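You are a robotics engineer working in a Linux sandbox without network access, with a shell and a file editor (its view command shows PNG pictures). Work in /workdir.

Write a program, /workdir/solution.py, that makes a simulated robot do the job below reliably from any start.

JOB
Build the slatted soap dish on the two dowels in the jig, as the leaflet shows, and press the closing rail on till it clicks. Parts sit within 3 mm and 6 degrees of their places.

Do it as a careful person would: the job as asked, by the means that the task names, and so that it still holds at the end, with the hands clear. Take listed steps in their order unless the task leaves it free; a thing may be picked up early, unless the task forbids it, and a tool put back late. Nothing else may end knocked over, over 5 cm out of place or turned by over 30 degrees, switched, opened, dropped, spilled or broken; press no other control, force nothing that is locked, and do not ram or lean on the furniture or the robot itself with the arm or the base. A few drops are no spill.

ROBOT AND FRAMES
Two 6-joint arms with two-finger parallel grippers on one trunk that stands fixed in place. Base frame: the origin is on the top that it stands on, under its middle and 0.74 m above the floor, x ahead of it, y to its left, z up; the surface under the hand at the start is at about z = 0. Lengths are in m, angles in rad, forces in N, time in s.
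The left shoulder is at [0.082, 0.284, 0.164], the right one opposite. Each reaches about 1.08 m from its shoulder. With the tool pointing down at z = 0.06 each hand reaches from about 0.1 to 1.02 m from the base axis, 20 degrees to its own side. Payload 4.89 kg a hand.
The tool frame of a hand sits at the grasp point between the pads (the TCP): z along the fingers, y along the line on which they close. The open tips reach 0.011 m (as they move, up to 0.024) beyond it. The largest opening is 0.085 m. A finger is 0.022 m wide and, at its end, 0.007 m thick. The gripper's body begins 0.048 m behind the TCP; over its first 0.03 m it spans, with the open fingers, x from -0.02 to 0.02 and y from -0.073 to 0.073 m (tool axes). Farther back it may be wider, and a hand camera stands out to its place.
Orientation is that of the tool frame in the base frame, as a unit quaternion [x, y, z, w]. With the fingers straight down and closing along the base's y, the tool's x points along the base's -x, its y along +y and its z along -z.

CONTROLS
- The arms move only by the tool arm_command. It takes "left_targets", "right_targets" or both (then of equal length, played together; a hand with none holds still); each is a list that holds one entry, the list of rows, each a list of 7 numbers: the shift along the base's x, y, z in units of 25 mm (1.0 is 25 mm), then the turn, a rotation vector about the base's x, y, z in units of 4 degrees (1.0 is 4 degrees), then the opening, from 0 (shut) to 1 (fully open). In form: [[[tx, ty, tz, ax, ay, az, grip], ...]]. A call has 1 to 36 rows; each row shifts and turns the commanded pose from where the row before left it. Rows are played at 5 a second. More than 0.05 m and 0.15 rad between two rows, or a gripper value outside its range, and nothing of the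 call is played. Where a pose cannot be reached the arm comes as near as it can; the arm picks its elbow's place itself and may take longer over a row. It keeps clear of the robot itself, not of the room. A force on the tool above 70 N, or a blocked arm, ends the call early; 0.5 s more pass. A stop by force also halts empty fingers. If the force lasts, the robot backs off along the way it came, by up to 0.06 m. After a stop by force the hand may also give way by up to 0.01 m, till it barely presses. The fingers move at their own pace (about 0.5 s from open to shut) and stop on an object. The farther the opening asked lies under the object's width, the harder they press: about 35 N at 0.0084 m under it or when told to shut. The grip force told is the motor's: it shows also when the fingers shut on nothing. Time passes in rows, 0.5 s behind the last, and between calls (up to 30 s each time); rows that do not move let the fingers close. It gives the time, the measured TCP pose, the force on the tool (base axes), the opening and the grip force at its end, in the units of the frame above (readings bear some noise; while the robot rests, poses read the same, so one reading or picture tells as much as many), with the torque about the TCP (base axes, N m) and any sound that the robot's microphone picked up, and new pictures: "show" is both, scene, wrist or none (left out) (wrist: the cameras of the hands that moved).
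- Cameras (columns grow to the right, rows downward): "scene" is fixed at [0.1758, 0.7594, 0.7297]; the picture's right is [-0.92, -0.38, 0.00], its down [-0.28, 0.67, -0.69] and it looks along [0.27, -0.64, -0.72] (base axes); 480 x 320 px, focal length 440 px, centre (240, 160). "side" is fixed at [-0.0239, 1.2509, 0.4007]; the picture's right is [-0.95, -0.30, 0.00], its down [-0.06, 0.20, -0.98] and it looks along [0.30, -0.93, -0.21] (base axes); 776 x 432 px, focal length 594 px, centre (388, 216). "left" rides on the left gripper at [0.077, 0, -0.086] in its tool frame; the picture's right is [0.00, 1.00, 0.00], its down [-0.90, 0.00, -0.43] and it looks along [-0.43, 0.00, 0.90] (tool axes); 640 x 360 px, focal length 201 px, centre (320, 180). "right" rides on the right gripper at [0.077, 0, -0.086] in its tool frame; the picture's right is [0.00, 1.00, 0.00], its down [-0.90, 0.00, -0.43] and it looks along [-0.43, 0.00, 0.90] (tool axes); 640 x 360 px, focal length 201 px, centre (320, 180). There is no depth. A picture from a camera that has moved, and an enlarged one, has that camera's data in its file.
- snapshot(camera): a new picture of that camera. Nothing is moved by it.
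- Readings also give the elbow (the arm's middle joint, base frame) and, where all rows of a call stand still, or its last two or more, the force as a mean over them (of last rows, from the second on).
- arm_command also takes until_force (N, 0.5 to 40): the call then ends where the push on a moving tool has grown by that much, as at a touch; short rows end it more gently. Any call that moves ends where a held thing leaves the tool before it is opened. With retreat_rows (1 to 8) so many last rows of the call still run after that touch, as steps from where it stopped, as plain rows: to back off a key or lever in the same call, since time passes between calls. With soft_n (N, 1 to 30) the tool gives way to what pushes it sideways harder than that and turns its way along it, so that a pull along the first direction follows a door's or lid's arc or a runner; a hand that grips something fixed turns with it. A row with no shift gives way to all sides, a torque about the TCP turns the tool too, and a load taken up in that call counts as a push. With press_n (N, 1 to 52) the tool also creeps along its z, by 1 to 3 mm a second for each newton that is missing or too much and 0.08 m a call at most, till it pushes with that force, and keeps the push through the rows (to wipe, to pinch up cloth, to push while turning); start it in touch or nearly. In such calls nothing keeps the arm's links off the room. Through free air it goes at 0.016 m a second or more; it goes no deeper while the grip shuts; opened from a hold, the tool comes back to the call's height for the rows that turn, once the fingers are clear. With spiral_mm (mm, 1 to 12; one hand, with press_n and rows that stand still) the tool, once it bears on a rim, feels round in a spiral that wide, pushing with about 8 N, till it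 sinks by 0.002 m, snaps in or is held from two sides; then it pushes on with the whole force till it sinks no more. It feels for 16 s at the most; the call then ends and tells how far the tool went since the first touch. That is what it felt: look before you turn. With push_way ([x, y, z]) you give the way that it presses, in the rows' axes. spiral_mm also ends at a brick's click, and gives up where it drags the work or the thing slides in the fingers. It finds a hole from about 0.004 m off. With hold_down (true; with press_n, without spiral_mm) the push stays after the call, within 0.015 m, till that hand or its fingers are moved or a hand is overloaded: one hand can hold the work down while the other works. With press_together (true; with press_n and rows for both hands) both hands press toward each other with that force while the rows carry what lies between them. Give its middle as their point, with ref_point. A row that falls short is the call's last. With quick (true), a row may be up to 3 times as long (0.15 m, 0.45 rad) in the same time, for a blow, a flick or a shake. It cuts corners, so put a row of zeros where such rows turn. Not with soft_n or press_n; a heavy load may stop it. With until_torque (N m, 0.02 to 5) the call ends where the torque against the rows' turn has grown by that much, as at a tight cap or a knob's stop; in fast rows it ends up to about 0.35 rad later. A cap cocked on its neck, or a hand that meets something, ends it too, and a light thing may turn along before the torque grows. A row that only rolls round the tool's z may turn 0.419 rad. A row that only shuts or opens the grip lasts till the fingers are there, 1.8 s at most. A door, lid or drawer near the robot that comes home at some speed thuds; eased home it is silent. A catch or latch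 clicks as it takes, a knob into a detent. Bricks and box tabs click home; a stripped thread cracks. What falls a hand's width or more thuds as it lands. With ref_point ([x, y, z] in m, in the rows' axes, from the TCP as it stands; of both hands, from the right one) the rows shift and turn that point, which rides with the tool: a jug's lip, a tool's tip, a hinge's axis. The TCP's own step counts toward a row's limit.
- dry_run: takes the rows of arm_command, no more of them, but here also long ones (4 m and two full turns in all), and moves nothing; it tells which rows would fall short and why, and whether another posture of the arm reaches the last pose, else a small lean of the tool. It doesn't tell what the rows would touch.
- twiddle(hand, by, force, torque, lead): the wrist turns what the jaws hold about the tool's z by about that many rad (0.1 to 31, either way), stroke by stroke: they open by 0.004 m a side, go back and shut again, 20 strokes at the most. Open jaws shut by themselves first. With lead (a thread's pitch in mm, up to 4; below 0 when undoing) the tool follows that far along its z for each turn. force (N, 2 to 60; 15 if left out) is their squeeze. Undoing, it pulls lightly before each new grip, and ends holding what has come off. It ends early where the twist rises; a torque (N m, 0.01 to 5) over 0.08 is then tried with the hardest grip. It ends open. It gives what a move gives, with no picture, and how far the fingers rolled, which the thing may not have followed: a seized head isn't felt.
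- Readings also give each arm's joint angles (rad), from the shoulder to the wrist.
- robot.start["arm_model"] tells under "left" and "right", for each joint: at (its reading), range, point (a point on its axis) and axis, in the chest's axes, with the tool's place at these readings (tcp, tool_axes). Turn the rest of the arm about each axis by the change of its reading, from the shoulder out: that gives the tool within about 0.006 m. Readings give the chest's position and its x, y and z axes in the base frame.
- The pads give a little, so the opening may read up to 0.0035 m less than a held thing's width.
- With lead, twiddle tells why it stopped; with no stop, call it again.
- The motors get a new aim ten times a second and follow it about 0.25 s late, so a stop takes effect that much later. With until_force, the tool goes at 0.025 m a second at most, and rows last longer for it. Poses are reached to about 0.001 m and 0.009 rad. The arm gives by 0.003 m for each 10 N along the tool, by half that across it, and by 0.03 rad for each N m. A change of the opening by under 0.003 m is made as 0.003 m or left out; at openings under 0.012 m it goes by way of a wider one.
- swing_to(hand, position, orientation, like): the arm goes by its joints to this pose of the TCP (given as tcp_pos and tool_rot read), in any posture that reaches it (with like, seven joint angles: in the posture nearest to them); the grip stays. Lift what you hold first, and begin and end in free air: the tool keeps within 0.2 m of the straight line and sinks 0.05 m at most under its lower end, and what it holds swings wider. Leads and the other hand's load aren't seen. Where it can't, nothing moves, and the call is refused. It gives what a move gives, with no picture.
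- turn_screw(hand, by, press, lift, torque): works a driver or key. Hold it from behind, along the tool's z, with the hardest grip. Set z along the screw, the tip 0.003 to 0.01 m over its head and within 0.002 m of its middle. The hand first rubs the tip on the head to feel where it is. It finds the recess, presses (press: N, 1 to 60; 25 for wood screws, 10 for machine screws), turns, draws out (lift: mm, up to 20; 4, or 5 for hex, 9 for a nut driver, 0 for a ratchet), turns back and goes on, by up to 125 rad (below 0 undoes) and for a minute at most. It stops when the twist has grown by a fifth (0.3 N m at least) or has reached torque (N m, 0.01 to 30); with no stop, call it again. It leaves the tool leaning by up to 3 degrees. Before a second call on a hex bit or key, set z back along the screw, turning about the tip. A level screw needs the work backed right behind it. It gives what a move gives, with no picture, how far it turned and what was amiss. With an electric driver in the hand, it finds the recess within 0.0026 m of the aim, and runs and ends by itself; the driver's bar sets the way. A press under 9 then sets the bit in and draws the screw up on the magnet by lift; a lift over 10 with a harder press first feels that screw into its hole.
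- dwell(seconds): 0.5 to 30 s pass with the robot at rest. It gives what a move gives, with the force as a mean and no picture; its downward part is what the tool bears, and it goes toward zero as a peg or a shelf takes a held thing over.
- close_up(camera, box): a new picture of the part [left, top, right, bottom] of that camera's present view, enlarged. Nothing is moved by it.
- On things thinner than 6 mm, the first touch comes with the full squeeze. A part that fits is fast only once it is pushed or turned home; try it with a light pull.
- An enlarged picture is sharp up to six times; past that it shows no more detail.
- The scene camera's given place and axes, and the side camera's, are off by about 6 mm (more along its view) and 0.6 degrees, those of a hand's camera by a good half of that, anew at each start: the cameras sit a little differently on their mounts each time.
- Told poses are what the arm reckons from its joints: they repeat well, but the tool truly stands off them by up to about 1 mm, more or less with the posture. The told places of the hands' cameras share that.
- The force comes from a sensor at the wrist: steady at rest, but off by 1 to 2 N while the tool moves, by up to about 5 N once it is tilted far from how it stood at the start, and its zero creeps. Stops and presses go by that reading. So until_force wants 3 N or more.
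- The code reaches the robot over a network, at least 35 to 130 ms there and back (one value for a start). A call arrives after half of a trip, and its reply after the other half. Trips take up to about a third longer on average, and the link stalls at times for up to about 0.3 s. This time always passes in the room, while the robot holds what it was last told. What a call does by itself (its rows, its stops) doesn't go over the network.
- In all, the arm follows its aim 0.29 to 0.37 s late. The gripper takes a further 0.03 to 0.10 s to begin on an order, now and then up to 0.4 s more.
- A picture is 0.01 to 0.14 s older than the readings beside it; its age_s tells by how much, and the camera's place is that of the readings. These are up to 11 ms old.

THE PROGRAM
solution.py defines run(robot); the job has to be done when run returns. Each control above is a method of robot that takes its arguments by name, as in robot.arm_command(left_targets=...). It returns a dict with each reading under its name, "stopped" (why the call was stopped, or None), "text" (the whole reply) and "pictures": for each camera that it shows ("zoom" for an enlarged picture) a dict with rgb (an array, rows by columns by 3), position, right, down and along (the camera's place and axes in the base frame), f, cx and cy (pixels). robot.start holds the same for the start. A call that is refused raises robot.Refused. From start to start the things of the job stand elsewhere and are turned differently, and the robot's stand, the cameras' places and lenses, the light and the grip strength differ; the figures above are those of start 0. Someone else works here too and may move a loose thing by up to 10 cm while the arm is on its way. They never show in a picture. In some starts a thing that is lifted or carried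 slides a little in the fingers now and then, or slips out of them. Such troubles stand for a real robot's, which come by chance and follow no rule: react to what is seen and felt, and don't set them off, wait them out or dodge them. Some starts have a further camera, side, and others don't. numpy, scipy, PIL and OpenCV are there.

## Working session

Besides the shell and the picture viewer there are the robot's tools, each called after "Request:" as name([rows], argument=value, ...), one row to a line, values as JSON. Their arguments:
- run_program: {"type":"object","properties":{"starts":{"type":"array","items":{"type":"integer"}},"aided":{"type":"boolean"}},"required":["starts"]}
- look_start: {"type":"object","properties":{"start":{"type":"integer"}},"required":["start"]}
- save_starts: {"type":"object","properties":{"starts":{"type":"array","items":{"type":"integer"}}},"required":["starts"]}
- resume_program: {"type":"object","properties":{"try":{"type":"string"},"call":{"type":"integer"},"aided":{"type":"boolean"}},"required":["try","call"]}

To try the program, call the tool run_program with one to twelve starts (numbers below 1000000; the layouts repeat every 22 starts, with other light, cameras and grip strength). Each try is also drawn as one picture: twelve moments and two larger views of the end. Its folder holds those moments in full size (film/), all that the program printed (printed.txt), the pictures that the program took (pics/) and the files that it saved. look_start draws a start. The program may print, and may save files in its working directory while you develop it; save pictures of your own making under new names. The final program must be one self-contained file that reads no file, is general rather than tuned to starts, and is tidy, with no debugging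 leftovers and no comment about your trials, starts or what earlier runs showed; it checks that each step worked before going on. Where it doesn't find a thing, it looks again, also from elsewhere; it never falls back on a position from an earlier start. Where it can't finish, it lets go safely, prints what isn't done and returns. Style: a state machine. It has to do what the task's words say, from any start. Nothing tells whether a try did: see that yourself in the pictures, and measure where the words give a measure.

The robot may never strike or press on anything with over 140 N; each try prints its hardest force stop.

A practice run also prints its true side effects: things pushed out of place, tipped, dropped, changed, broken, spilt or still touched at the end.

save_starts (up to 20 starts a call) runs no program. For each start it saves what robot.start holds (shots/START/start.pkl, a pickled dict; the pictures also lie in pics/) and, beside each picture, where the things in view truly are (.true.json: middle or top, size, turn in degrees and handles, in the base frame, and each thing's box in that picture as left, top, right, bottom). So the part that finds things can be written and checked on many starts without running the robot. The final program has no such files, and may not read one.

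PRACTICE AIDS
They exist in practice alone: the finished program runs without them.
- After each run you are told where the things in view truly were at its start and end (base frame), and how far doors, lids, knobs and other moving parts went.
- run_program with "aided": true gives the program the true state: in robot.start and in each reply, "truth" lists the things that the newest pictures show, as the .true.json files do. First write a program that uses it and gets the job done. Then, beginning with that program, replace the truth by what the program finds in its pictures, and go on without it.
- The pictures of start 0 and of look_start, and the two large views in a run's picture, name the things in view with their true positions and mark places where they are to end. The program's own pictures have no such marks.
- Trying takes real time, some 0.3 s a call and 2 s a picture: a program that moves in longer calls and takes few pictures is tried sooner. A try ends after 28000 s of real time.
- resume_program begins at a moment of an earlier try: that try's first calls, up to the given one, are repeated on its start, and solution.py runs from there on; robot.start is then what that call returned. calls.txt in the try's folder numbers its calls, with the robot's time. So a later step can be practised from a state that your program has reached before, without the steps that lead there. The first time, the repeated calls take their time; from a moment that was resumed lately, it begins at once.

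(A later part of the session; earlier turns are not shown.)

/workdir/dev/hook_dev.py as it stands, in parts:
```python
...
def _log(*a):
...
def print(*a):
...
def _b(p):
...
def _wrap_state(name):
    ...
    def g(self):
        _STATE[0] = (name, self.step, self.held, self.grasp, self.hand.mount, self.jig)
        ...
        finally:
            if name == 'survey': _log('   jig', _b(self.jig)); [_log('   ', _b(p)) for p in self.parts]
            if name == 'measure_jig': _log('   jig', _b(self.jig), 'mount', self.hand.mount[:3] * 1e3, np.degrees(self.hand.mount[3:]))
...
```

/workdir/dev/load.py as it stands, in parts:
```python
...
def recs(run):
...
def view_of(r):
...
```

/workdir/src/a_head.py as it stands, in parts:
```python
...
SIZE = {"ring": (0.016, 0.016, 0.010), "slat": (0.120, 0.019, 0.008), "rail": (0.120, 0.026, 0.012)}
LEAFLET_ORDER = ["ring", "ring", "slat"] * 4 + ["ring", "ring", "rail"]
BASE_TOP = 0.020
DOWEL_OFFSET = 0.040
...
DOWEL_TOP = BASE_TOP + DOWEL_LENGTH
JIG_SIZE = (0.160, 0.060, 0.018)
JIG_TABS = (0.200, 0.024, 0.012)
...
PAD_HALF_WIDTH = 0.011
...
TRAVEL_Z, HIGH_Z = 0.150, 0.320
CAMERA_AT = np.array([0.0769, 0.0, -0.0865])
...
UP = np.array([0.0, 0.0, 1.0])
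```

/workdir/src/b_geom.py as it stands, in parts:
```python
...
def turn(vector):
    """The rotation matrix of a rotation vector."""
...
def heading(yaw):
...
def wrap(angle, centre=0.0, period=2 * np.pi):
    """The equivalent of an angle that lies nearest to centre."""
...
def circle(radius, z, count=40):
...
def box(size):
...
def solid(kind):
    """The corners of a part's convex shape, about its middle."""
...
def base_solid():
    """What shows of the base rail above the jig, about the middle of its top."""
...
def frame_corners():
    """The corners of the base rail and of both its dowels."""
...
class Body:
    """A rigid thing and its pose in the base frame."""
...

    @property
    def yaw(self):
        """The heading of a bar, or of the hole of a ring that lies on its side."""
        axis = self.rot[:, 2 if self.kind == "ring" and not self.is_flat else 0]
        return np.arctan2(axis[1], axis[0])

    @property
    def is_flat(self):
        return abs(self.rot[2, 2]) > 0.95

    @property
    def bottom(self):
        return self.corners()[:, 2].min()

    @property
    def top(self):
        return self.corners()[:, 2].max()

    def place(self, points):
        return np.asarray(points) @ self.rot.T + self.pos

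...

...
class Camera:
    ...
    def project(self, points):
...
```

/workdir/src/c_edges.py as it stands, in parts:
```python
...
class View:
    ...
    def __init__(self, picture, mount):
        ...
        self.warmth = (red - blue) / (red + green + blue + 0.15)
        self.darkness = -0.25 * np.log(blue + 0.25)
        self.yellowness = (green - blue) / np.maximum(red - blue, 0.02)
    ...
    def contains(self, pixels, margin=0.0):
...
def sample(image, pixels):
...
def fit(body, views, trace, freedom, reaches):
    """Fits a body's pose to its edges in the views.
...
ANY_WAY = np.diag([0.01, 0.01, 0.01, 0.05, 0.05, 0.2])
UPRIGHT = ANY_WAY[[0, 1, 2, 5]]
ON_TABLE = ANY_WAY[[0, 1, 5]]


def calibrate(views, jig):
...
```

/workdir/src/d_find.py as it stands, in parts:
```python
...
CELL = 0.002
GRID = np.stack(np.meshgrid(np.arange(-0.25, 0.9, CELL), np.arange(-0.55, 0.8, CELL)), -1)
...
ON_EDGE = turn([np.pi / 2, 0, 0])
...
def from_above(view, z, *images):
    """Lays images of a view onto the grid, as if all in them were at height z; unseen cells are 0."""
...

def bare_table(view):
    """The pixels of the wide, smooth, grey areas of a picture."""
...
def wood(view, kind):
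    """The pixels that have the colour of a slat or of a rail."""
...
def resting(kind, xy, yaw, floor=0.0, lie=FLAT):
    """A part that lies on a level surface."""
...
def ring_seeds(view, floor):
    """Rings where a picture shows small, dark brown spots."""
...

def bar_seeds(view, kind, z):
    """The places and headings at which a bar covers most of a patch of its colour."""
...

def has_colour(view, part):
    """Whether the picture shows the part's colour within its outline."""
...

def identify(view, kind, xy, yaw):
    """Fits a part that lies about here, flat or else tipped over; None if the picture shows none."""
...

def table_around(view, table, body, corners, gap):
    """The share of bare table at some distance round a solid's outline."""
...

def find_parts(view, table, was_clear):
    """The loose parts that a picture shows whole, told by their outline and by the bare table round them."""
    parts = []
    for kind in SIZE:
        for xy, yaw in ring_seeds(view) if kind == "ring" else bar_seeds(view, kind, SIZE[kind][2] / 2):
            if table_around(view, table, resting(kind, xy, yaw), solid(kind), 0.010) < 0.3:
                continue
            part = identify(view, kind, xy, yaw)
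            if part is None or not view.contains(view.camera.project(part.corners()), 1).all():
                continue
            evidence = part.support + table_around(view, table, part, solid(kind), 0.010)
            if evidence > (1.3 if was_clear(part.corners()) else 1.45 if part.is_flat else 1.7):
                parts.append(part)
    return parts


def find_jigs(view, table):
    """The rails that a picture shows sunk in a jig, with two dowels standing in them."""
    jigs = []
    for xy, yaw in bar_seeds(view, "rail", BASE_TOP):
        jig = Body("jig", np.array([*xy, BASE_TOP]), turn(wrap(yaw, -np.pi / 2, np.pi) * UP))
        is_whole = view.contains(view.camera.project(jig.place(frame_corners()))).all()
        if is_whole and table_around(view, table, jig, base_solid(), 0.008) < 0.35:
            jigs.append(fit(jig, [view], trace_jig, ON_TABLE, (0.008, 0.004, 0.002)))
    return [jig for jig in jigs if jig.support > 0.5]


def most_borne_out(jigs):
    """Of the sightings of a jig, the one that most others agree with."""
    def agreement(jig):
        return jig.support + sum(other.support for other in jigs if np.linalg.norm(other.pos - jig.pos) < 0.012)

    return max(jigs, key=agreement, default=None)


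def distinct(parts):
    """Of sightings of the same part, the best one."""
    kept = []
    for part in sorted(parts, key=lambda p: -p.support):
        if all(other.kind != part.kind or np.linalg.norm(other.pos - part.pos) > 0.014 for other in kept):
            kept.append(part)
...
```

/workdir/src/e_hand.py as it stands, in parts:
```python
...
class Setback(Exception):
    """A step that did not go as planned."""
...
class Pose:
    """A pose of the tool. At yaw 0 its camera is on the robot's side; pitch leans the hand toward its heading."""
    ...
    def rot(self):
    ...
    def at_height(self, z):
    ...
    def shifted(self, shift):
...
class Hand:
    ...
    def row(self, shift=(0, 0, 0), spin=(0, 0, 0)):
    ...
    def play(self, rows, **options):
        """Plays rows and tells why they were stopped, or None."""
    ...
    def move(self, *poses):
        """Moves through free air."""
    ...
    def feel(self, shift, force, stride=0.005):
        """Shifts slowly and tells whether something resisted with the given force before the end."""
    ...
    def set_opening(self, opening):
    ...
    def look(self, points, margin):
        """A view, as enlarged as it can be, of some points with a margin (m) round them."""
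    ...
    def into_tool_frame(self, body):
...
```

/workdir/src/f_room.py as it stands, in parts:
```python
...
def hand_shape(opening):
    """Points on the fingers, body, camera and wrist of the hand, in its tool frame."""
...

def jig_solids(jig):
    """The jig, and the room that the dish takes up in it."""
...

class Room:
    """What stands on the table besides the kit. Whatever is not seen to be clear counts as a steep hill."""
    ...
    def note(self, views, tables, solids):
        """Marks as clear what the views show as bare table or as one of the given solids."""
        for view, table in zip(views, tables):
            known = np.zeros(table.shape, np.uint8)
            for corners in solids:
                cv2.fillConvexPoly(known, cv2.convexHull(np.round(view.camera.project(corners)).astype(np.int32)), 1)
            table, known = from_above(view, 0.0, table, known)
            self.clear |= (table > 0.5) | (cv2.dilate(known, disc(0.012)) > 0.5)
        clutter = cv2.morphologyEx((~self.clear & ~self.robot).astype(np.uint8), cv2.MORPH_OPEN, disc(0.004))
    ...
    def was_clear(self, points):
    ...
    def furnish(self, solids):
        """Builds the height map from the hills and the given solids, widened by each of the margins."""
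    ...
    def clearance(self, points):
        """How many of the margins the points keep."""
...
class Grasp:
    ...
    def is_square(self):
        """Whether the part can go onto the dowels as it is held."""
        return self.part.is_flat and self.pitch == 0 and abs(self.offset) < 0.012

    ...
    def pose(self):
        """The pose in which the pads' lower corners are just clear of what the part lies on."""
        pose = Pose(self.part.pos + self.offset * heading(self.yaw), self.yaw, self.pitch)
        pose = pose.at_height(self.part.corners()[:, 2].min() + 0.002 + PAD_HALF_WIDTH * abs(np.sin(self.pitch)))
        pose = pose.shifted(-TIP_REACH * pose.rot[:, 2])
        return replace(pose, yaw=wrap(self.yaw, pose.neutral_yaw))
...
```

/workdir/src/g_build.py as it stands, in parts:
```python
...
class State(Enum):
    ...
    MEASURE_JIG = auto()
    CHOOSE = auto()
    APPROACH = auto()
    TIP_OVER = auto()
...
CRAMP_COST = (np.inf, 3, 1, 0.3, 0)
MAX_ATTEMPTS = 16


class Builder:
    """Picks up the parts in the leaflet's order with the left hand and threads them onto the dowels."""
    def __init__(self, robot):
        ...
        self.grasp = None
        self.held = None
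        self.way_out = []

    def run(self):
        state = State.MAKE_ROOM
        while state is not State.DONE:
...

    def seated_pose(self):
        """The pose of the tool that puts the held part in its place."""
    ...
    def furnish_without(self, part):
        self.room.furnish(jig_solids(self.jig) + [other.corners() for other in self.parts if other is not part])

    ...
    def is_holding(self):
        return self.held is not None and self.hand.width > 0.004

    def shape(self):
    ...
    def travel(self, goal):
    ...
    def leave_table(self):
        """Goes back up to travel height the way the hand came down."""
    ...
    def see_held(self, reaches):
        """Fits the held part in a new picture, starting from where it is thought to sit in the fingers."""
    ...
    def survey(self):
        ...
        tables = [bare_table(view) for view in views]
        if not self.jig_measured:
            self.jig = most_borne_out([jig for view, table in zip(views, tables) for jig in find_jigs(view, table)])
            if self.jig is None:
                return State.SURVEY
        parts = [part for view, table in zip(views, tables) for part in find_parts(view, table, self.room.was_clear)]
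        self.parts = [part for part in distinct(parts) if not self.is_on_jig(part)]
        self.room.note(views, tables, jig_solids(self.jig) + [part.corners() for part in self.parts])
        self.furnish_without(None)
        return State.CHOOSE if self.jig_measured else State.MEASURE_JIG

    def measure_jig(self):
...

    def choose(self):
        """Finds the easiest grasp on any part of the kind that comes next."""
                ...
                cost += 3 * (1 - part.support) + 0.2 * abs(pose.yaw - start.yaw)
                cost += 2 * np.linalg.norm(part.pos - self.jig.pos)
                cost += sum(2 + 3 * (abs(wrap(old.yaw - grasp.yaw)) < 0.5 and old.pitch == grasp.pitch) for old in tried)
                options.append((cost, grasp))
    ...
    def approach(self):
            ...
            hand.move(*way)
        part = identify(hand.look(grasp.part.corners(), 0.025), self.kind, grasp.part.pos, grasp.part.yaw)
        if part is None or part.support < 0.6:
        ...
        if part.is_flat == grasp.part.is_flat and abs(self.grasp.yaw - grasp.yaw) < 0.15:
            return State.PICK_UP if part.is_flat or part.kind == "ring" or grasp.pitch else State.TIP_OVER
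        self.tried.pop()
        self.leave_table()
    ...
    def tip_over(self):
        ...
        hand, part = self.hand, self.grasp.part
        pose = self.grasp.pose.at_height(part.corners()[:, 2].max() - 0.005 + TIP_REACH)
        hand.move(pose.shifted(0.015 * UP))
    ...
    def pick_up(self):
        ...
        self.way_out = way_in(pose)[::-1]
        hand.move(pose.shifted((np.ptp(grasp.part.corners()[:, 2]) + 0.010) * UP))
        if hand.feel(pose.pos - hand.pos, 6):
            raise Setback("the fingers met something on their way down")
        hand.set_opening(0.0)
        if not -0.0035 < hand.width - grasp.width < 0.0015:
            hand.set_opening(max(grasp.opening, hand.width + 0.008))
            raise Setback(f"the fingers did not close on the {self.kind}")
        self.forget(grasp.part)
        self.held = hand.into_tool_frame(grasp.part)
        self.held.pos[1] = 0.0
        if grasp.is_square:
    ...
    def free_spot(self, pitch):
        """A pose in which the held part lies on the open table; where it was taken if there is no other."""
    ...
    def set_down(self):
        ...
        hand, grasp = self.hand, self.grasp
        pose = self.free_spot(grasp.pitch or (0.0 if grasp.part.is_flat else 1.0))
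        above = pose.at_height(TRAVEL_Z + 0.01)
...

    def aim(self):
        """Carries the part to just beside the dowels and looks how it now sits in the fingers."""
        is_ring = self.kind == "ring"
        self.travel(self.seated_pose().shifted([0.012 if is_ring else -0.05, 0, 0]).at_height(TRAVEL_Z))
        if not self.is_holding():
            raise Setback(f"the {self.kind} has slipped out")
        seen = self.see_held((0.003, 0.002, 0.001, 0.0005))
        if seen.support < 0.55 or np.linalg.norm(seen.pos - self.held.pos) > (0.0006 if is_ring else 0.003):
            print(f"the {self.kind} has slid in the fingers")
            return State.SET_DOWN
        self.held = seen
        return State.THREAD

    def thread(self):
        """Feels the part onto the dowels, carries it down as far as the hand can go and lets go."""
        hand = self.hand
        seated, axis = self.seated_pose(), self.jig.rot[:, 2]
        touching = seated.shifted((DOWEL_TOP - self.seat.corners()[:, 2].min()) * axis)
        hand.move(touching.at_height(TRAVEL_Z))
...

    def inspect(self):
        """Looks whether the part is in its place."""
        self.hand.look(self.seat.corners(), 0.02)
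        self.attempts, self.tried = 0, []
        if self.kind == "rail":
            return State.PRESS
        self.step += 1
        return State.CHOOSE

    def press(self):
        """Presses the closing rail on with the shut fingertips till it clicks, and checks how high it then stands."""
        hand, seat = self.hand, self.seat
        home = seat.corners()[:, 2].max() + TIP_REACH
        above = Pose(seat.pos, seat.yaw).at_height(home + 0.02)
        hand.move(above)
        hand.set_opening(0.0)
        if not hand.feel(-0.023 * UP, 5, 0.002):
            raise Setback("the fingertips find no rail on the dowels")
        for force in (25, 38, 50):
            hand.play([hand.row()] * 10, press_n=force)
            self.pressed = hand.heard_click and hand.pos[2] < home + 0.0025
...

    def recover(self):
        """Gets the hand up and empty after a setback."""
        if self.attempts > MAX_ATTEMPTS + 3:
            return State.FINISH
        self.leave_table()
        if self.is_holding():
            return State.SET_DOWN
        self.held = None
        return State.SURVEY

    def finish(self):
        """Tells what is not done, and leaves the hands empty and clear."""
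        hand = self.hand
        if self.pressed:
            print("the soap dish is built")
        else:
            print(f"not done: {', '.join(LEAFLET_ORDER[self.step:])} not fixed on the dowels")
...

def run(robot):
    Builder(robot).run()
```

```bash
cd /workdir && cat > dev/ed.py <<'E'
def sub(f,a,b,cnt=1):
    f='/workdir/src/'+f; s=open(f).read(); assert a in s,(f,a); open(f,'w').write(s.replace(a,b,cnt))
def between(f,a,b,new):
    f='/workdir/src/'+f; s=open(f).read(); i=s.index(a); j=s.index(b,i) if b else len(s); open(f,'w').write(s[:i]+new+s[j:])
E
python3 - <<'E'
exec(open('/workdir/dev/ed.py').read())
sub('c_edges.py','self.darkness = -0.25 * np.log(blue + 0.25)','self.darkness = -0.25 * np.log(red + 0.25)')
sub('c_edges.py','''ON_TABLE = ANY_WAY[[0, 1, 5]]
''','''ON_TABLE = ANY_WAY[[0, 1, 5]]
LEANING = np.diag([0.01, 0.01, 0.01, 0.2, 0.2, 0.2])
''')
sub('b_geom.py','''    @property
    def bottom(self):''','''    @property
    def lies_level(self):
        """Whether a part lies flat on the table itself."""
        return self.is_flat and self.top < SIZE[self.kind][2] + 0.001

    @property
    def bottom(self):''')
between('d_find.py','def bar_seeds','def has_colour','''def bar_seeds(view, kind, floor, shown=True):
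    """Bars where they cover most of a patch of their colour."""
    length, width, height = SIZE[kind]
    area = length * width / CELL ** 2
    mask = (from_above(view, floor + height / 2, wood(view, kind) & shown)[0] > 0.5).astype(np.uint8)
    _, labels, stats, _ = cv2.connectedComponentsWithStats(mask)
    seeds = []
    for label in np.flatnonzero(np.abs(stats[:, cv2.CC_STAT_AREA] / area - 2.0) < 1.7):
        points = GRID[labels == label]
        while len(points) > 0.3 * area:
            options = []
            for yaw in np.linspace(0, np.pi, 60, endpoint=False):
                local = points @ turn(yaw * UP)[:2, :2]
                across = np.linspace(local[:, 1].min(), local[:, 1].max(), 40)
                weights = np.exp(-2 * ((local[:, 1] - across[:, None]) / width) ** 2).sum(1)
                options.append((weights.max(), yaw, np.abs(local[:, 1] - across[weights.argmax()]) < 0.8 * width))
            _, yaw, taken = max(options, key=lambda option: option[0])
            if 0.7 * length < np.ptp(points[taken] @ heading(yaw)[:2]) < 1.35 * length:
                seeds.append(resting(kind, points[taken].mean(0), yaw, floor))
            points = points[~taken]
    return seeds


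''')
between('d_find.py','def identify','def table_around','''def identify(view, guess):
    """Fits a part that lies about where it is guessed: flat, else tipped over or leaning. None if there is none."""
    kind, floor = guess.kind, max(guess.bottom, 0.0)
    reaches = (0.007, 0.004, 0.002, 0.001)
    best = fit(resting(kind, guess.pos, guess.yaw, floor), [view], trace_part, ON_TABLE, reaches)
    if best.support < 0.85:
        yaws = guess.yaw + np.arange(4 if kind == "ring" else 1) * np.pi / 4
        others = [fit(resting(kind, guess.pos, yaw, floor, ON_EDGE), [view], trace_part, ON_TABLE, reaches)
                  for yaw in yaws]
        if kind != "ring":
            others.append(fit(guess, [view], trace_part, LEANING, (0.010, 0.007, *reaches)))
        other = max(others, key=lambda part: part.support)
        if other.support > best.support + 0.2 and other.bottom > -0.006:
            best = other
    return best if best.support > 0.5 and has_colour(view, best) else None


''')
between('d_find.py','def find_parts','def most_borne_out','''def find_parts(view, table, was_clear):
    """The loose parts that a picture shows whole, told by their outline and by the bare table round them."""
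    parts = []
    for seed in ring_seeds(view, 0.0) + bar_seeds(view, "slat", 0.0) + bar_seeds(view, "rail", 0.0):
        part = identify(view, seed) if table_around(view, table, seed, solid(seed.kind), 0.010) > 0.3 else None
        if part is None or not view.contains(view.camera.project(part.corners()), 1).all():
            continue
        evidence = part.support + table_around(view, table, part, solid(part.kind), 0.010)
        if evidence > (1.3 if was_clear(part.corners()) else 1.45 if part.lies_level else 1.7):
            parts.append(part)
    return parts


def find_strays(view, kind, jig, stack):
    """The parts of a kind that lie on or against the jig, or on the stack in it."""
    def local(part):
        return np.abs((part.pos - jig.pos) @ jig.rot)[:2]

    def is_built_in(part):
        if kind == "ring":
            return np.linalg.norm(local(part) - [DOWEL_OFFSET, 0]) < 0.009
        return local(part)[1] < 0.012 and abs(wrap(part.yaw - jig.yaw, 0.0, np.pi)) < 0.3

    if kind == "ring":
        seeds = [seed for seed in ring_seeds(view, JIG_SIZE[2]) if np.all(local(seed) < np.divide(JIG_SIZE[:2], 2))]
        seeds += [seed for seed in ring_seeds(view, stack[:, 2].max()) if np.all(local(seed) < (0.06, 0.012))]
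    else:
        seeds = bar_seeds(view, kind, JIG_SIZE[2] / 2, ~hull_mask(view, [stack]))
        seeds = [seed for seed in seeds if np.all(local(seed) < (0.16, 0.10))]
        seeds += [resting(kind, seed.pos, seed.yaw, floor) for seed in seeds for floor in (0.0, JIG_SIZE[2])]
        seeds = [seed for seed in seeds if seed.bottom < 0.001 or np.all(local(seed) < np.divide(JIG_SIZE[:2], 2))]
    parts = [identify(view, seed) for seed in seeds if not is_built_in(seed)]
    return [part for part in parts if part and part.support > 0.6 and not is_built_in(part)]


def find_jigs(view, table):
    """The rails that a picture shows sunk in a jig, with two dowels standing in them."""
    jigs = []
    for seed in bar_seeds(view, "rail", BASE_TOP - SIZE["rail"][2] / 2):
        jig = Body("jig", seed.pos, turn(wrap(seed.yaw, -np.pi / 2, np.pi) * UP))
        is_whole = view.contains(view.camera.project(jig.place(frame_corners()))).all()
        if is_whole and table_around(view, table, jig, base_solid(), 0.008) < 0.35:
            jigs.append(fit(jig, [view], trace_jig, ON_TABLE, (0.008, 0.004, 0.002)))
    return [jig for jig in jigs if jig.support > 0.5]


''')
sub('d_find.py','''def bare_table(view):''','''def hull_mask(view, solids):
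    """The pixels that some convex solids cover."""
    mask = np.zeros(view.warmth.shape, np.uint8)
    for corners in solids:
        cv2.fillConvexPoly(mask, cv2.convexHull(np.round(view.camera.project(corners)).astype(np.int32)), 1)
    return mask > 0


def bare_table(view):''')
sub('d_find.py','''def distinct(parts):''','''def tint_at(view, ring):
    """How strongly brown a picture is on the near side of a ring's place: a ring is dull beside slats and rails."""
    wall = ring.place(np.vstack([circle(0.0062, z) for z in (-0.001, 0.003)]))
    near = wall[(wall - ring.pos)[:, :2] @ (view.camera.pos - ring.pos)[:2] > 0]
    return np.median(sample(view.rgb[..., 0] - view.rgb[..., 2], view.camera.project(near)))


def distinct(parts):''')
between('f_room.py','def jig_solids','class Room','''def jig_solids(jig, height):
    """The stack as far as it is built to a height, the jig with its tabs, and the dowels with room for rings."""
    def standing(size, along=0.0):
        return jig.place(box(size) + [along, 0.0, size[2] / 2 - BASE_TOP])

    width = SIZE["rail" if height < BASE_TOP + 0.001 else "slat"][1]
    dowels = [standing((*SIZE["ring"][:2], DOWEL_TOP), side * DOWEL_OFFSET) for side in (-1, 1)]
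    return [np.vstack([standing((SIZE["rail"][0], width, height)), jig.place(base_solid())]),
            standing(JIG_SIZE), standing(JIG_TABS), *dowels]


''')
sub('f_room.py','''            known = np.zeros(table.shape, np.uint8)
            for corners in solids:
                cv2.fillConvexPoly(known, cv2.convexHull(np.round(view.camera.project(corners)).astype(np.int32)), 1)
            table, known = from_above(view, 0.0, table, known)
''','''            table, known = from_above(view, 0.0, table, hull_mask(view, solids))
''')
sub('f_room.py','return self.part.is_flat and self.pitch == 0 and abs(self.offset) < 0.012','return self.part.lies_level and self.pitch == 0 and abs(self.offset) < 0.012')
sub('f_room.py','''        """The pose in which the pads' lower corners are just clear of what the part lies on."""
        pose = Pose(self.part.pos + self.offset * heading(self.yaw), self.yaw, self.pitch)
        pose = pose.at_height(self.part.corners()[:, 2].min() + 0.002 + PAD_HALF_WIDTH * abs(np.sin(self.pitch)))
''','''        """The pose in which the pads' lower corners are just above the part's underside."""
        part, ahead = self.part, self.offset * heading(self.yaw)
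        underside = part.pos[2] + part.rot[2, 0] * (ahead @ part.rot[:, 0]) - np.abs(part.rot[2, 1:]) @ SIZE[part.kind][1:] / 2
        pose = Pose(part.pos + ahead, self.yaw, self.pitch)
        pose = pose.at_height(max(underside, 0.0) + 0.002 + PAD_HALF_WIDTH * abs(np.sin(self.pitch)))
''')
# builder
sub('g_build.py','''    CHOOSE = auto()
''','''    SEARCH_JIG = auto()
    CHOOSE = auto()
''')
between('g_build.py','''    @property
    def seat(self):''','    def seated_pose','''    @property
    def seat(self):
        return self.seat_of(self.step)

    def seat_of(self, step):
        """The part of a step where it belongs."""
        kind, (layer, place) = LEAFLET_ORDER[step], divmod(step, 3)
        below = layer * (SIZE["ring"][2] + SIZE["slat"][2]) + (SIZE["ring"][2] if kind != "ring" else 0.0)
        along = (-DOWEL_OFFSET, DOWEL_OFFSET, 0.0)[place]
        return Body(kind, self.jig.place([along, 0.0, below + SIZE[kind][2] / 2]), self.jig.rot)

    @property
    def rings(self):
        """The places of the present layer's two rings."""
        return [self.seat_of(self.step // 3 * 3 + place) for place in (0, 1)]

    def fixtures(self):
        return jig_solids(self.jig, self.rings[0].bottom)

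''')
sub('g_build.py','self.room.furnish(jig_solids(self.jig) + [','self.room.furnish(self.fixtures() + [')
sub('g_build.py','self.room.note(views, tables, jig_solids(self.jig) + [','self.room.note(views, tables, self.fixtures() + [')
sub('g_build.py','''        return State.CHOOSE if self.jig_measured else State.MEASURE_JIG
''','''        if not self.jig_measured:
            return State.MEASURE_JIG
        found = sum(part.kind == self.kind for part in self.parts)
        return State.SEARCH_JIG if found < LEAFLET_ORDER[self.step:].count(self.kind) else State.CHOOSE
''')
sub('g_build.py','''    def choose(self):''','''    def search_jig(self):
        """Looks straight down on the jig for a part that has fallen onto it."""
        strays = []
        for along in (-0.05, 0.05):
            pose = Pose(self.jig.place([along, 0.0, 0.25]), 0.0, 0.44)
            self.travel(pose.shifted(-pose.rot @ CAMERA_AT))
            view = self.hand.look(self.jig.place(box(JIG_SIZE)), 0.02 if self.kind == "ring" else 0.09)
            strays += find_strays(view, self.kind, self.jig, self.fixtures()[0])
        self.parts = distinct(self.parts + strays)
        return State.CHOOSE

    def choose(self):''')
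sub('g_build.py','''                cost += 2 * np.linalg.norm(part.pos - self.jig.pos)
''','''                cost += 2 * np.linalg.norm(part.pos - self.jig.pos) - 10 * (part.top > JIG_SIZE[2] and part.is_flat)
''')
sub('g_build.py','identify(hand.look(grasp.part.corners(), 0.025), self.kind, grasp.part.pos, grasp.part.yaw)','identify(hand.look(grasp.part.corners(), 0.025), grasp.part)')
sub('g_build.py','''            return State.PICK_UP if part.is_flat or part.kind == "ring" or grasp.pitch else State.TIP_OVER
''','''            stands_free = self.room.clearance(grasp.pose.place(hand_shape(0.05))) > 2 and not grasp.pitch
            return State.TIP_OVER if part.kind != "ring" and not part.is_flat and stands_free else State.PICK_UP
''')
sub('g_build.py','''        return self.held is not None and self.hand.width > 0.004
''','''        return self.held is not None and self.hand.width > self.held_width - 0.003
''')
sub('g_build.py','''        self.held = None
        self.way_out = []

    def run''','''        self.held = None
        self.held_width = 0.0
        self.way_out = []

    def run''')
sub('g_build.py','''        hand.move(pose.shifted((np.ptp(grasp.part.corners()[:, 2]) + 0.010) * UP))
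        if hand.feel(pose.pos - hand.pos, 6):
            raise Setback("the fingers met something on their way down")
        hand.set_opening(0.0)
        if not -0.0035 < hand.width - grasp.width < 0.0015:
''','''        hand.move(pose.shifted((grasp.part.top - grasp.part.bottom + 0.010) * UP))
        if hand.feel(pose.pos - hand.pos, 6) and (grasp.is_square or hand.pos[2] > pose.pos[2] + 0.003):
            raise Setback("the fingers met something on their way down")
        hand.set_opening(0.0)
        if not (grasp.width - 0.0035 if grasp.is_square else 0.005) < hand.width < grasp.width + 0.002:
''')
sub('g_build.py','''        self.held = hand.into_tool_frame(grasp.part)
''','''        self.held, self.held_width = hand.into_tool_frame(grasp.part), hand.width
''')
sub('g_build.py','part.corners()[:, 2].max() - 0.005','part.top - 0.005')
sub('g_build.py','self.seat.corners()[:, 2].min()','self.seat.bottom')
sub('g_build.py','seat.corners()[:, 2].max()','seat.top')
sub('g_build.py','pose = self.free_spot(grasp.pitch or (0.0 if grasp.part.is_flat else 1.0))','pose = self.free_spot(grasp.pitch or (1.0 if self.kind == "ring" and not grasp.part.is_flat else 0.0))')
between('g_build.py','    def aim(self):','    def thread','''    def aim(self):
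        """Carries the part to just beside the dowels and looks how it now sits in the fingers."""
        pose = self.seated_pose().at_height(TRAVEL_Z)
        side = np.sign(self.hand.pos[0] - pose.pos[0])
        for aside in (0.012, 0.05) if self.kind == "ring" else (0.05 * side, -0.05 * side):
            self.travel(pose.shifted([aside, 0, 0]))
            if not self.is_holding():
                raise Setback(f"the {self.kind} has slipped out")
            seen = self.see_held((0.003, 0.002, 0.001, 0.0005))
            if seen.support > 0.6:
                break
        if seen.support < 0.5 or np.linalg.norm(seen.pos - self.held.pos) > (0.0006 if self.kind == "ring" else 0.003):
            print(f"the {self.kind} has slid in the fingers")
            return State.SET_DOWN
        self.held = seen
        return State.THREAD

''')
between('g_build.py','    def inspect(self):','    def press','''    def inspect(self):
        """Looks whether the part is in its place: a ring shows there, a bar hides the two rings under it."""
        hand, seat = self.hand, self.seat
        pose = Pose(seat.pos, 0.0 if self.kind == "ring" else seat.yaw).at_height(TRAVEL_Z)
        if np.linalg.norm(pose.pos - hand.pos) > 0.015 or abs(pose.yaw - hand.pose.yaw) > 0.2:
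            self.travel(pose)
        view = hand.look(seat.corners(), 0.02)
        if self.kind == "ring":
            is_there = 0.03 < tint_at(view, seat) < RING_TINT
        else:
            is_there = all(tint_at(view, ring) > RING_TINT for ring in self.rings)
        if not is_there:
            print(f"the {self.kind} is not on the dowels")
            return State.SURVEY
        if self.kind == "rail":
            return State.PRESS
        self.step, self.attempts, self.tried = self.step + 1, 0, []
        return State.CHOOSE

''')
sub('g_build.py','MAX_ATTEMPTS = 16\n','RING_TINT = 0.22\nMAX_ATTEMPTS = 16\n')
between('g_build.py','    def recover(self):','    def finish','''    def recover(self):
        """Gets the hand up and empty after a setback."""
        hand = self.hand
        if self.attempts > MAX_ATTEMPTS + 3:
            return State.FINISH
        hand.set_opening(hand.opening)
        if self.is_holding():
            self.leave_table()
            return State.SET_DOWN
        self.held = None
        hand.set_opening(max(hand.opening, 0.03))
        is_at_seat = self.jig_measured and np.linalg.norm((hand.pos - self.seat.pos)[:2]) < 0.02
        self.leave_table()
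        return State.INSPECT if is_at_seat else State.SURVEY

''')
E
cat > dev/hook_chaos.py <<'E'

# dev only: staged drops near the jig
_rng = np.random.default_rng()
_aim = Builder.aim
def _aim2(self):
    global _rng
    if not hasattr(self, 'drops'): self.drops = {}; _rng = np.random.default_rng(int(abs(self.robot.start['left_tcp_pos'][1]) * 1e4) + CHAOS_SEED)
    if self.drops.get(self.step, 0) < (1 if self.kind == 'ring' else 2) and _rng.uniform() < CHAOS_P[self.kind]:
        self.drops[self.step] = self.drops.get(self.step, 0) + 1
        pose = self.seated_pose().at_height(TRAVEL_Z)
        pose = pose.shifted([_rng.uniform(-.04, .04), _rng.uniform(-.03, .03), 0])
        if self.kind != 'ring': pose.yaw += _rng.uniform(-.6, .6)
        self.travel(pose)
        self.hand.opening = self.grasp.opening
        self.hand.play([self.hand.row(_rng.normal(size=3) * [.004, .004, 0])] * 2)
        _log('CHAOS drop', self.kind, (pose.pos - self.jig.pos) * 1e3); self.held = None; self.hand.set_opening(0.03)
        raise Setback('staged drop')
    return _aim(self)
Builder.aim = _aim2
CHAOS_SEED = 0; CHAOS_P = dict(ring=.5, slat=.7, rail=.7)
E
python3 - <<'E'
s=open('/workdir/dev/hook_dev.py').read()
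s=s.replace("if name == 'survey': _log(","if name == 'search_jig': [_log('   ', _b(p), 'bottom %.1f' % (p.bottom * 1e3)) for p in self.parts if np.linalg.norm(p.pos - self.jig.pos) < .15]\n            if name == 'survey': _log(")
s=s.replace("def run(robot):","""_tint = tint_at
def tint_at(view, ring):
    t = _tint(view, ring); _log('    TINT %.3f' % t); return t
def run(robot):""")
s=s.replace("'(round(","'(round(")
open('/workdir/dev/hook_dev.py','w').write(s)
E
./mk.sh dev chaos
cat > dev/t_app.py <<'E'
exec(open('dev/load.py').read())
for run in sys.argv[1:]:
    R=recs(run); o=[]
    for r in R:
        if r['state']['name']=='approach':
            p=identify(view_of(r),r['state']['part']); o.append('none' if p is None else '%s%.2f%s'%(p.kind[0:2],p.support,'' if p.lies_level else '!%.0f/%.0f'%(p.bottom*1e3,p.top*1e3)))
    print(run,*o)
E
python3 dev/t_app.py 015_start6 015_start4 013_start4 013_start2 012_start0; python3 dev/t_con.py 2>/dev/null
```

```text
1403 solution.py
015_start6 ri1.00 ri1.00 sl0.96 ri1.00 ri1.00 sl0.93 none ri1.00 ri1.00 sl0.99 sl0.99 ri1.00 ri1.00 ri1.00 sl0.93 sl0.94 ri1.00 ri0.95 ri0.96 ri0.95 ri0.96 ri0.95
015_start4 ri1.00 ri1.00 sl0.93 ri1.00 ri1.00 sl0.92 sl0.92 ri1.00 ri1.00 sl0.92 sl0.96 ri1.00 ri1.00 sl1.00 sl0.93 ri1.00 ri1.00 ri1.00 ra0.91
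013_start4 ri1.00 ri1.00 sl0.93 ri1.00 ri1.00 sl0.93 sl0.93 sl0.92 ri1.00 ri1.00 sl0.99 sl0.95 ri1.00 ri1.00 ri1.00 sl0.92 sl0.97 sl0.93 sl0.97 sl0.92 sl0.97 sl0.92 sl0.92 sl0.93 sl0.93 sl0.96 sl0.94 sl0.98 sl0.93 ri1.00 ri1.00 none
013_start2 ri1.00 ri1.00 sl0.93 ri1.00 ri1.00 sl0.96 ri1.00 ri1.00 sl0.96 sl0.93 ri1.00 ri1.00 sl0.92 sl0.93 none ri1.00 ri1.00 ra0.91
012_start0 ri1.00 ri1.00 sl0.93 ri1.00 ri1.00 sl0.96 ri1.00 ri1.00 sl0.93 ri1.00 ri1.00 sl0.93 sl0.93 ri1.00 ri1.00 ra0.89
```

Request:
run_program(starts=[7,8,12,3])

```text
start 7: the program ran to its end; ended at 972 s after 632 calls; force stops 0; side effects: none; picture: runs/016_start7/film.png
truly, at the start (base frame, m): spacer ring middle [0.35, -0.065, 0.005], turned 98.0 degrees; spacer ring middle [0.217, 0.162, 0.005], turned -127.0 degrees; dish slat middle [0.223, 0.249, 0.004], turned 40.0 degrees; spacer ring middle [0.41, 0.166, 0.005], turned 58.0 degrees; spacer ring middle [0.387, -0.068, 0.005], turned -79.0 degrees; dish slat middle [0.449, 0.398, 0.004], turned 175.0 degrees; spacer ring middle [0.317, -0.028, 0.005], turned -127.0 degrees; spacer ring middle [0.435, 0.1, 0.005], turned -110.0 degrees; dish slat middle [0.34, 0.352, 0.004], turned -97.0 degrees; spacer ring middle [0.391, 0.081, 0.005], turned -137.0 degrees; spacer ring middle [0.29, 0.01, 0.005], turned -161.0 degrees; dish slat middle [0.087, 0.271, 0.004], turned 169.0 degrees; spacer ring middle [0.369, -0.137, 0.005], turned -34.0 degrees; spacer ring middle [0.444, 0.011, 0.005], turned 76.0 degrees; closing rail middle [0.254, -0.107, 0.006], turned -76.0 degrees; leaflet middle [0.6, 0.144, 0.133], turned -93.0 degrees
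truly, at the end (base frame, m): spacer ring middle [0.328, 0.159, 0.069], turned 100.0 degrees; spacer ring middle [0.123, 0.2, 0.007], turned 0.0 degrees; dish slat middle [0.328, 0.119, 0.06], turned -90.0 degrees; spacer ring middle [0.328, 0.079, 0.025], turned 111.0 degrees; spacer ring middle [0.328, 0.079, 0.069], turned -78.0 degrees; dish slat middle [0.328, 0.119, 0.034], turned -90.0 degrees; spacer ring middle [0.328, 0.159, 0.051], turned -67.0 degrees; spacer ring middle [0.328, 0.159, 0.086], turned -110.0 degrees; dish slat middle [0.328, 0.119, 0.042], turned 90.0 degrees; spacer ring middle [0.376, 0.105, 0.007], turned -9.0 degrees; spacer ring middle [0.328, 0.079, 0.086], turned -84.0 degrees; dish slat middle [0.328, 0.119, 0.077], turned -90.0 degrees; spacer ring middle [0.328, 0.079, 0.051], turned -66.0 degrees; spacer ring middle [0.328, 0.159, 0.025], turned 74.0 degrees; closing rail middle [0.254, -0.107, 0.006], turned -76.0 degrees; dowelled rail middle [0.328, 0.12, 0.059], turned -90.0 degrees
aim, part 1: staged drop
pick_up, part 3: the fingers did not close on the slat
aim, part 3: staged drop
aim, part 3: staged drop
the slat is not on the dowels
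the slat is not on the dowels
aim, part 5: staged drop
aim, part 7: staged drop
aim, part 9: staged drop
the slat is not on the dowels
aim, part 9: staged drop
aim, part 11: staged drop
no slat can be found or reached
not done: slat, ring, ring, rail not fixed on the dowels

start 8: the program ran to its end; ended at 599 s after 381 calls; force stops 0; side effects: none; picture: runs/016_start8/film.png
truly, at the start (base frame, m): spacer ring middle [0.367, -0.049, 0.005], turned 164.0 degrees; spacer ring middle [0.531, -0.083, 0.005], turned 160.0 degrees; dish slat middle [0.459, 0.272, 0.004], turned 63.0 degrees; spacer ring middle [0.075, 0.097, 0.005], turned 84.0 degrees; spacer ring middle [0.237, 0.156, 0.005], turned -6.0 degrees; dish slat middle [0.17, 0.428, 0.004], turned -67.0 degrees; spacer ring middle [0.268, 0.1, 0.005], turned -81.0 degrees; spacer ring middle [0.222, 0.229, 0.005], turned 157.0 degrees; dish slat middle [0.299, 0.39, 0.004], turned -77.0 degrees; spacer ring middle [0.377, 0.405, 0.005], turned 97.0 degrees; spacer ring middle [0.139, 0.186, 0.005], turned 155.0 degrees; dish slat middle [0.449, 0.504, 0.004], turned -54.0 degrees; spacer ring middle [0.395, 0.163, 0.005], turned -120.0 degrees; spacer ring middle [0.457, -0.033, 0.005], turned 179.0 degrees; closing rail middle [0.39, 0.052, 0.006], turned -147.0 degrees; leaflet middle [0.628, 0.247, 0.133], turned -92.0 degrees
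truly, at the end (base frame, m): spacer ring middle [0.367, -0.049, 0.005], turned 164.0 degrees; spacer ring middle [0.531, -0.083, 0.005], turned 160.0 degrees; dish slat middle [0.283, 0.213, 0.004], turned -89.0 degrees; spacer ring middle [0.328, 0.26, 0.043], turned 84.0 degrees; spacer ring middle [0.308, 0.178, 0.025], turned 162.0 degrees; dish slat middle [0.296, 0.219, 0.031], turned -154.0 degrees; spacer ring middle [0.328, 0.18, 0.025], turned -101.0 degrees; spacer ring middle [0.328, 0.26, 0.025], turned -112.0 degrees; dish slat middle [0.328, 0.22, 0.034], turned -90.0 degrees; spacer ring middle [0.141, 0.236, 0.007], turned -31.0 degrees; spacer ring middle [0.139, 0.186, 0.005], turned 155.0 degrees; dish slat middle [0.504, 0.256, 0.004], turned -103.0 degrees; spacer ring middle [0.328, 0.18, 0.043], turned -158.0 degrees; spacer ring middle [0.347, 0.201, 0.024], turned 172.0 degrees; closing rail middle [0.39, 0.052, 0.006], turned -147.0 degrees; dowelled rail middle [0.328, 0.22, 0.059], turned -90.0 degrees
aim, part 2: staged drop
the ring is not on the dowels
aim, part 3: staged drop
the slat is not on the dowels
aim, part 3: staged drop
pick_up, part 4: the fingers did not close on the ring
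aim, part 4: staged drop
aim, part 5: staged drop
aim, part 6: staged drop
the slat is not on the dowels
no slat can be found or reached
not done: slat, ring, ring, slat, ring, ring, slat, ring, ring, rail not fixed on the dowels

start 12: the program ran to its end; ended at 497 s after 310 calls; force stops 0; side effects: none; picture: runs/016_start12/film.png
truly, at the start (base frame, m): spacer ring middle [0.198, 0.17, 0.005], turned 19.0 degrees; spacer ring middle [0.397, -0.026, 0.005], turned -129.0 degrees; dish slat middle [0.117, 0.311, 0.004], turned -173.0 degrees; spacer ring middle [0.288, -0.165, 0.005], turned 130.0 degrees; spacer ring middle [0.148, 0.134, 0.005], turned 135.0 degrees; dish slat middle [0.307, 0.343, 0.004], turned -87.0 degrees; spacer ring middle [0.256, -0.063, 0.005], turned -97.0 degrees; spacer ring middle [0.296, -0.024, 0.005], turned -57.0 degrees; dish slat middle [0.398, 0.217, 0.004], turned -50.0 degrees; spacer ring middle [0.339, -0.139, 0.005], turned -151.0 degrees; spacer ring middle [0.211, -0.041, 0.005], turned -35.0 degrees; dish slat middle [0.139, 0.058, 0.004], turned -170.0 degrees; spacer ring middle [0.201, -0.119, 0.005], turned -100.0 degrees; spacer ring middle [0.286, 0.234, 0.005], turned -149.0 degrees; closing rail middle [0.389, 0.099, 0.006], turned 39.0 degrees; leaflet middle [0.568, 0.05, 0.133], turned -93.0 degrees
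truly, at the end (base frame, m): spacer ring middle [0.279, 0.08, 0.025], turned 31.0 degrees; spacer ring middle [0.278, 0.159, 0.043], turned -38.0 degrees; dish slat middle [0.117, 0.311, 0.004], turned -173.0 degrees; spacer ring middle [0.288, -0.165, 0.005], turned 130.0 degrees; spacer ring middle [0.279, 0.16, 0.025], turned -135.0 degrees; dish slat middle [0.278, 0.12, 0.034], turned -89.0 degrees; spacer ring middle [0.256, -0.063, 0.005], turned -97.0 degrees; spacer ring middle [0.304, -0.108, 0.005], turned -58.0 degrees; dish slat middle [0.091, 0.128, 0.01], turned -83.0 degrees; spacer ring middle [0.339, -0.139, 0.005], turned -151.0 degrees; spacer ring middle [0.279, 0.079, 0.043], turned -32.0 degrees; dish slat middle [0.37, 0.211, 0.01], turned -88.0 degrees; spacer ring middle [0.201, -0.119, 0.005], turned -100.0 degrees; spacer ring middle [0.286, 0.234, 0.005], turned -149.0 degrees; closing rail middle [0.389, 0.099, 0.006], turned 39.0 degrees; leaflet middle [0.568, 0.05, 0.133], turned -93.0 degrees
aim, part 3: staged drop
aim, part 3: staged drop
pick_up, part 5: the fingers did not close on the ring
aim, part 6: staged drop
approach, part 6: the slat is not where it was seen
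approach, part 6: the slat is not where it was seen
approach, part 6: the slat is not where it was seen
not done: slat, ring, ring, slat, ring, ring, slat, ring, ring, rail not fixed on the dowels

start 3: the program ran to its end; ended at 1005 s after 624 calls; force stops 0; side effects: none; picture: runs/016_start3/film.png
truly, at the start (base frame, m): spacer ring middle [0.361, 0.205, 0.005], turned -22.0 degrees; spacer ring middle [0.236, -0.038, 0.005], turned 154.0 degrees; dish slat middle [0.21, 0.445, 0.004], turned -154.0 degrees; spacer ring middle [0.357, 0.353, 0.005], turned 84.0 degrees; spacer ring middle [0.194, 0.03, 0.005], turned -175.0 degrees; dish slat middle [0.081, 0.26, 0.004], turned -29.0 degrees; spacer ring middle [0.39, 0.279, 0.005], turned -39.0 degrees; spacer ring middle [0.362, 0.073, 0.005], turned -97.0 degrees; dish slat middle [0.308, 0.392, 0.004], turned -103.0 degrees; spacer ring middle [0.369, 0.125, 0.005], turned -162.0 degrees; spacer ring middle [0.404, 0.193, 0.005], turned 12.0 degrees; dish slat middle [0.472, 0.452, 0.004], turned -81.0 degrees; spacer ring middle [0.319, 0.008, 0.005], turned -177.0 degrees; spacer ring middle [0.009, 0.093, 0.005], turned -136.0 degrees; closing rail middle [0.177, 0.124, 0.006], turned 84.0 degrees; leaflet middle [0.583, 0.161, 0.133], turned -89.0 degrees
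truly, at the end (base frame, m): spacer ring middle [0.278, 0.13, 0.061], turned 123.0 degrees; spacer ring middle [0.278, 0.13, 0.043], turned 176.0 degrees; dish slat middle [0.278, 0.17, 0.034], turned 90.0 degrees; spacer ring middle [0.278, 0.21, 0.078], turned -46.0 degrees; spacer ring middle [0.179, 0.175, 0.017], turned -87.0 degrees; dish slat middle [0.278, 0.17, 0.069], turned -90.0 degrees; spacer ring middle [0.278, 0.13, 0.025], turned -38.0 degrees; spacer ring middle [0.278, 0.21, 0.025], turned -8.0 degrees; dish slat middle [0.324, 0.192, 0.004], turned 89.0 degrees; spacer ring middle [0.2, 0.223, 0.007], turned -174.0 degrees; spacer ring middle [0.278, 0.21, 0.061], turned 24.0 degrees; dish slat middle [0.278, 0.17, 0.052], turned -90.0 degrees; spacer ring middle [0.278, 0.21, 0.043], turned -167.0 degrees; spacer ring middle [0.278, 0.13, 0.078], turned -172.0 degrees; closing rail middle [0.177, 0.124, 0.006], turned 84.0 degrees; leaflet middle [0.583, 0.161, 0.133], turned -89.0 degrees
aim, part 3: staged drop
aim, part 3: staged drop
pick_up, part 3: the slat does not sit squarely in the fingers
aim, part 4: staged drop
the ring is not on the dowels
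aim, part 5: staged drop
pick_up, part 6: the slat does not sit squarely in the fingers
aim, part 7: staged drop
aim, part 8: staged drop
aim, part 9: staged drop
aim, part 9: staged drop
the slat is not on the dowels
approach, part 10: the ring is not where it was seen
aim, part 11: staged drop
no slat can be found or reached
not done: slat, ring, ring, rail not fixed on the dowels
```

```bash
cd /workdir; ls; wc -l src/*; cat mk.sh; ls runs; ls dev
```

```text
__pycache__
dev
mk.sh
mont.py
pics
plotlay.py
runs
shots
solution.py
src
src_v1
start0
truthlist.py
   36 src/a_head.py
  125 src/b_geom.py
  186 src/c_edges.py
  195 src/d_find.py
  172 src/e_hand.py
  155 src/f_room.py
  443 src/g_build.py
 1312 total
#!/bin/sh
# ./mk.sh -> final program;  ./mk.sh dev -> with logging hooks
cd /workdir
cat src/[a-y]_*.py > solution.py
for h in "$@"; do cat dev/hook_$h.py >> solution.py; done
python3 -m py_compile solution.py && wc -l solution.py
003_start0
004_start0
005_start0
006_start6
007_start6
008_start6
009_start0
009_start1
009_start10
009_start11
009_start2
009_start3
009_start4
009_start5
009_start6
009_start7
009_start8
009_start9
010_start8
011_start0
012_start0
013_start1
013_start2
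013_start3
013_start4
013_start5
013_start6
014_start0
015_start4
015_start6
016_start12
016_start3
016_start7
016_start8
cases.py
e1.py
e2.py
e3.py
e4.py
e5.py
e6.py
e7.py
ed.py
hook_chaos.py
hook_dev.py
hook_probe.py
lib0.py
load.py
mkres.py
t_ab.py
t_ab2.py
t_app.py
t_cal.py
t_cand.py
t_col.py
t_con.py
t_find.py
t_ins.py
t_s.py
t_shape.py
t_shape2.py
t_shape3.py
t_tab.py
t_x.py
```

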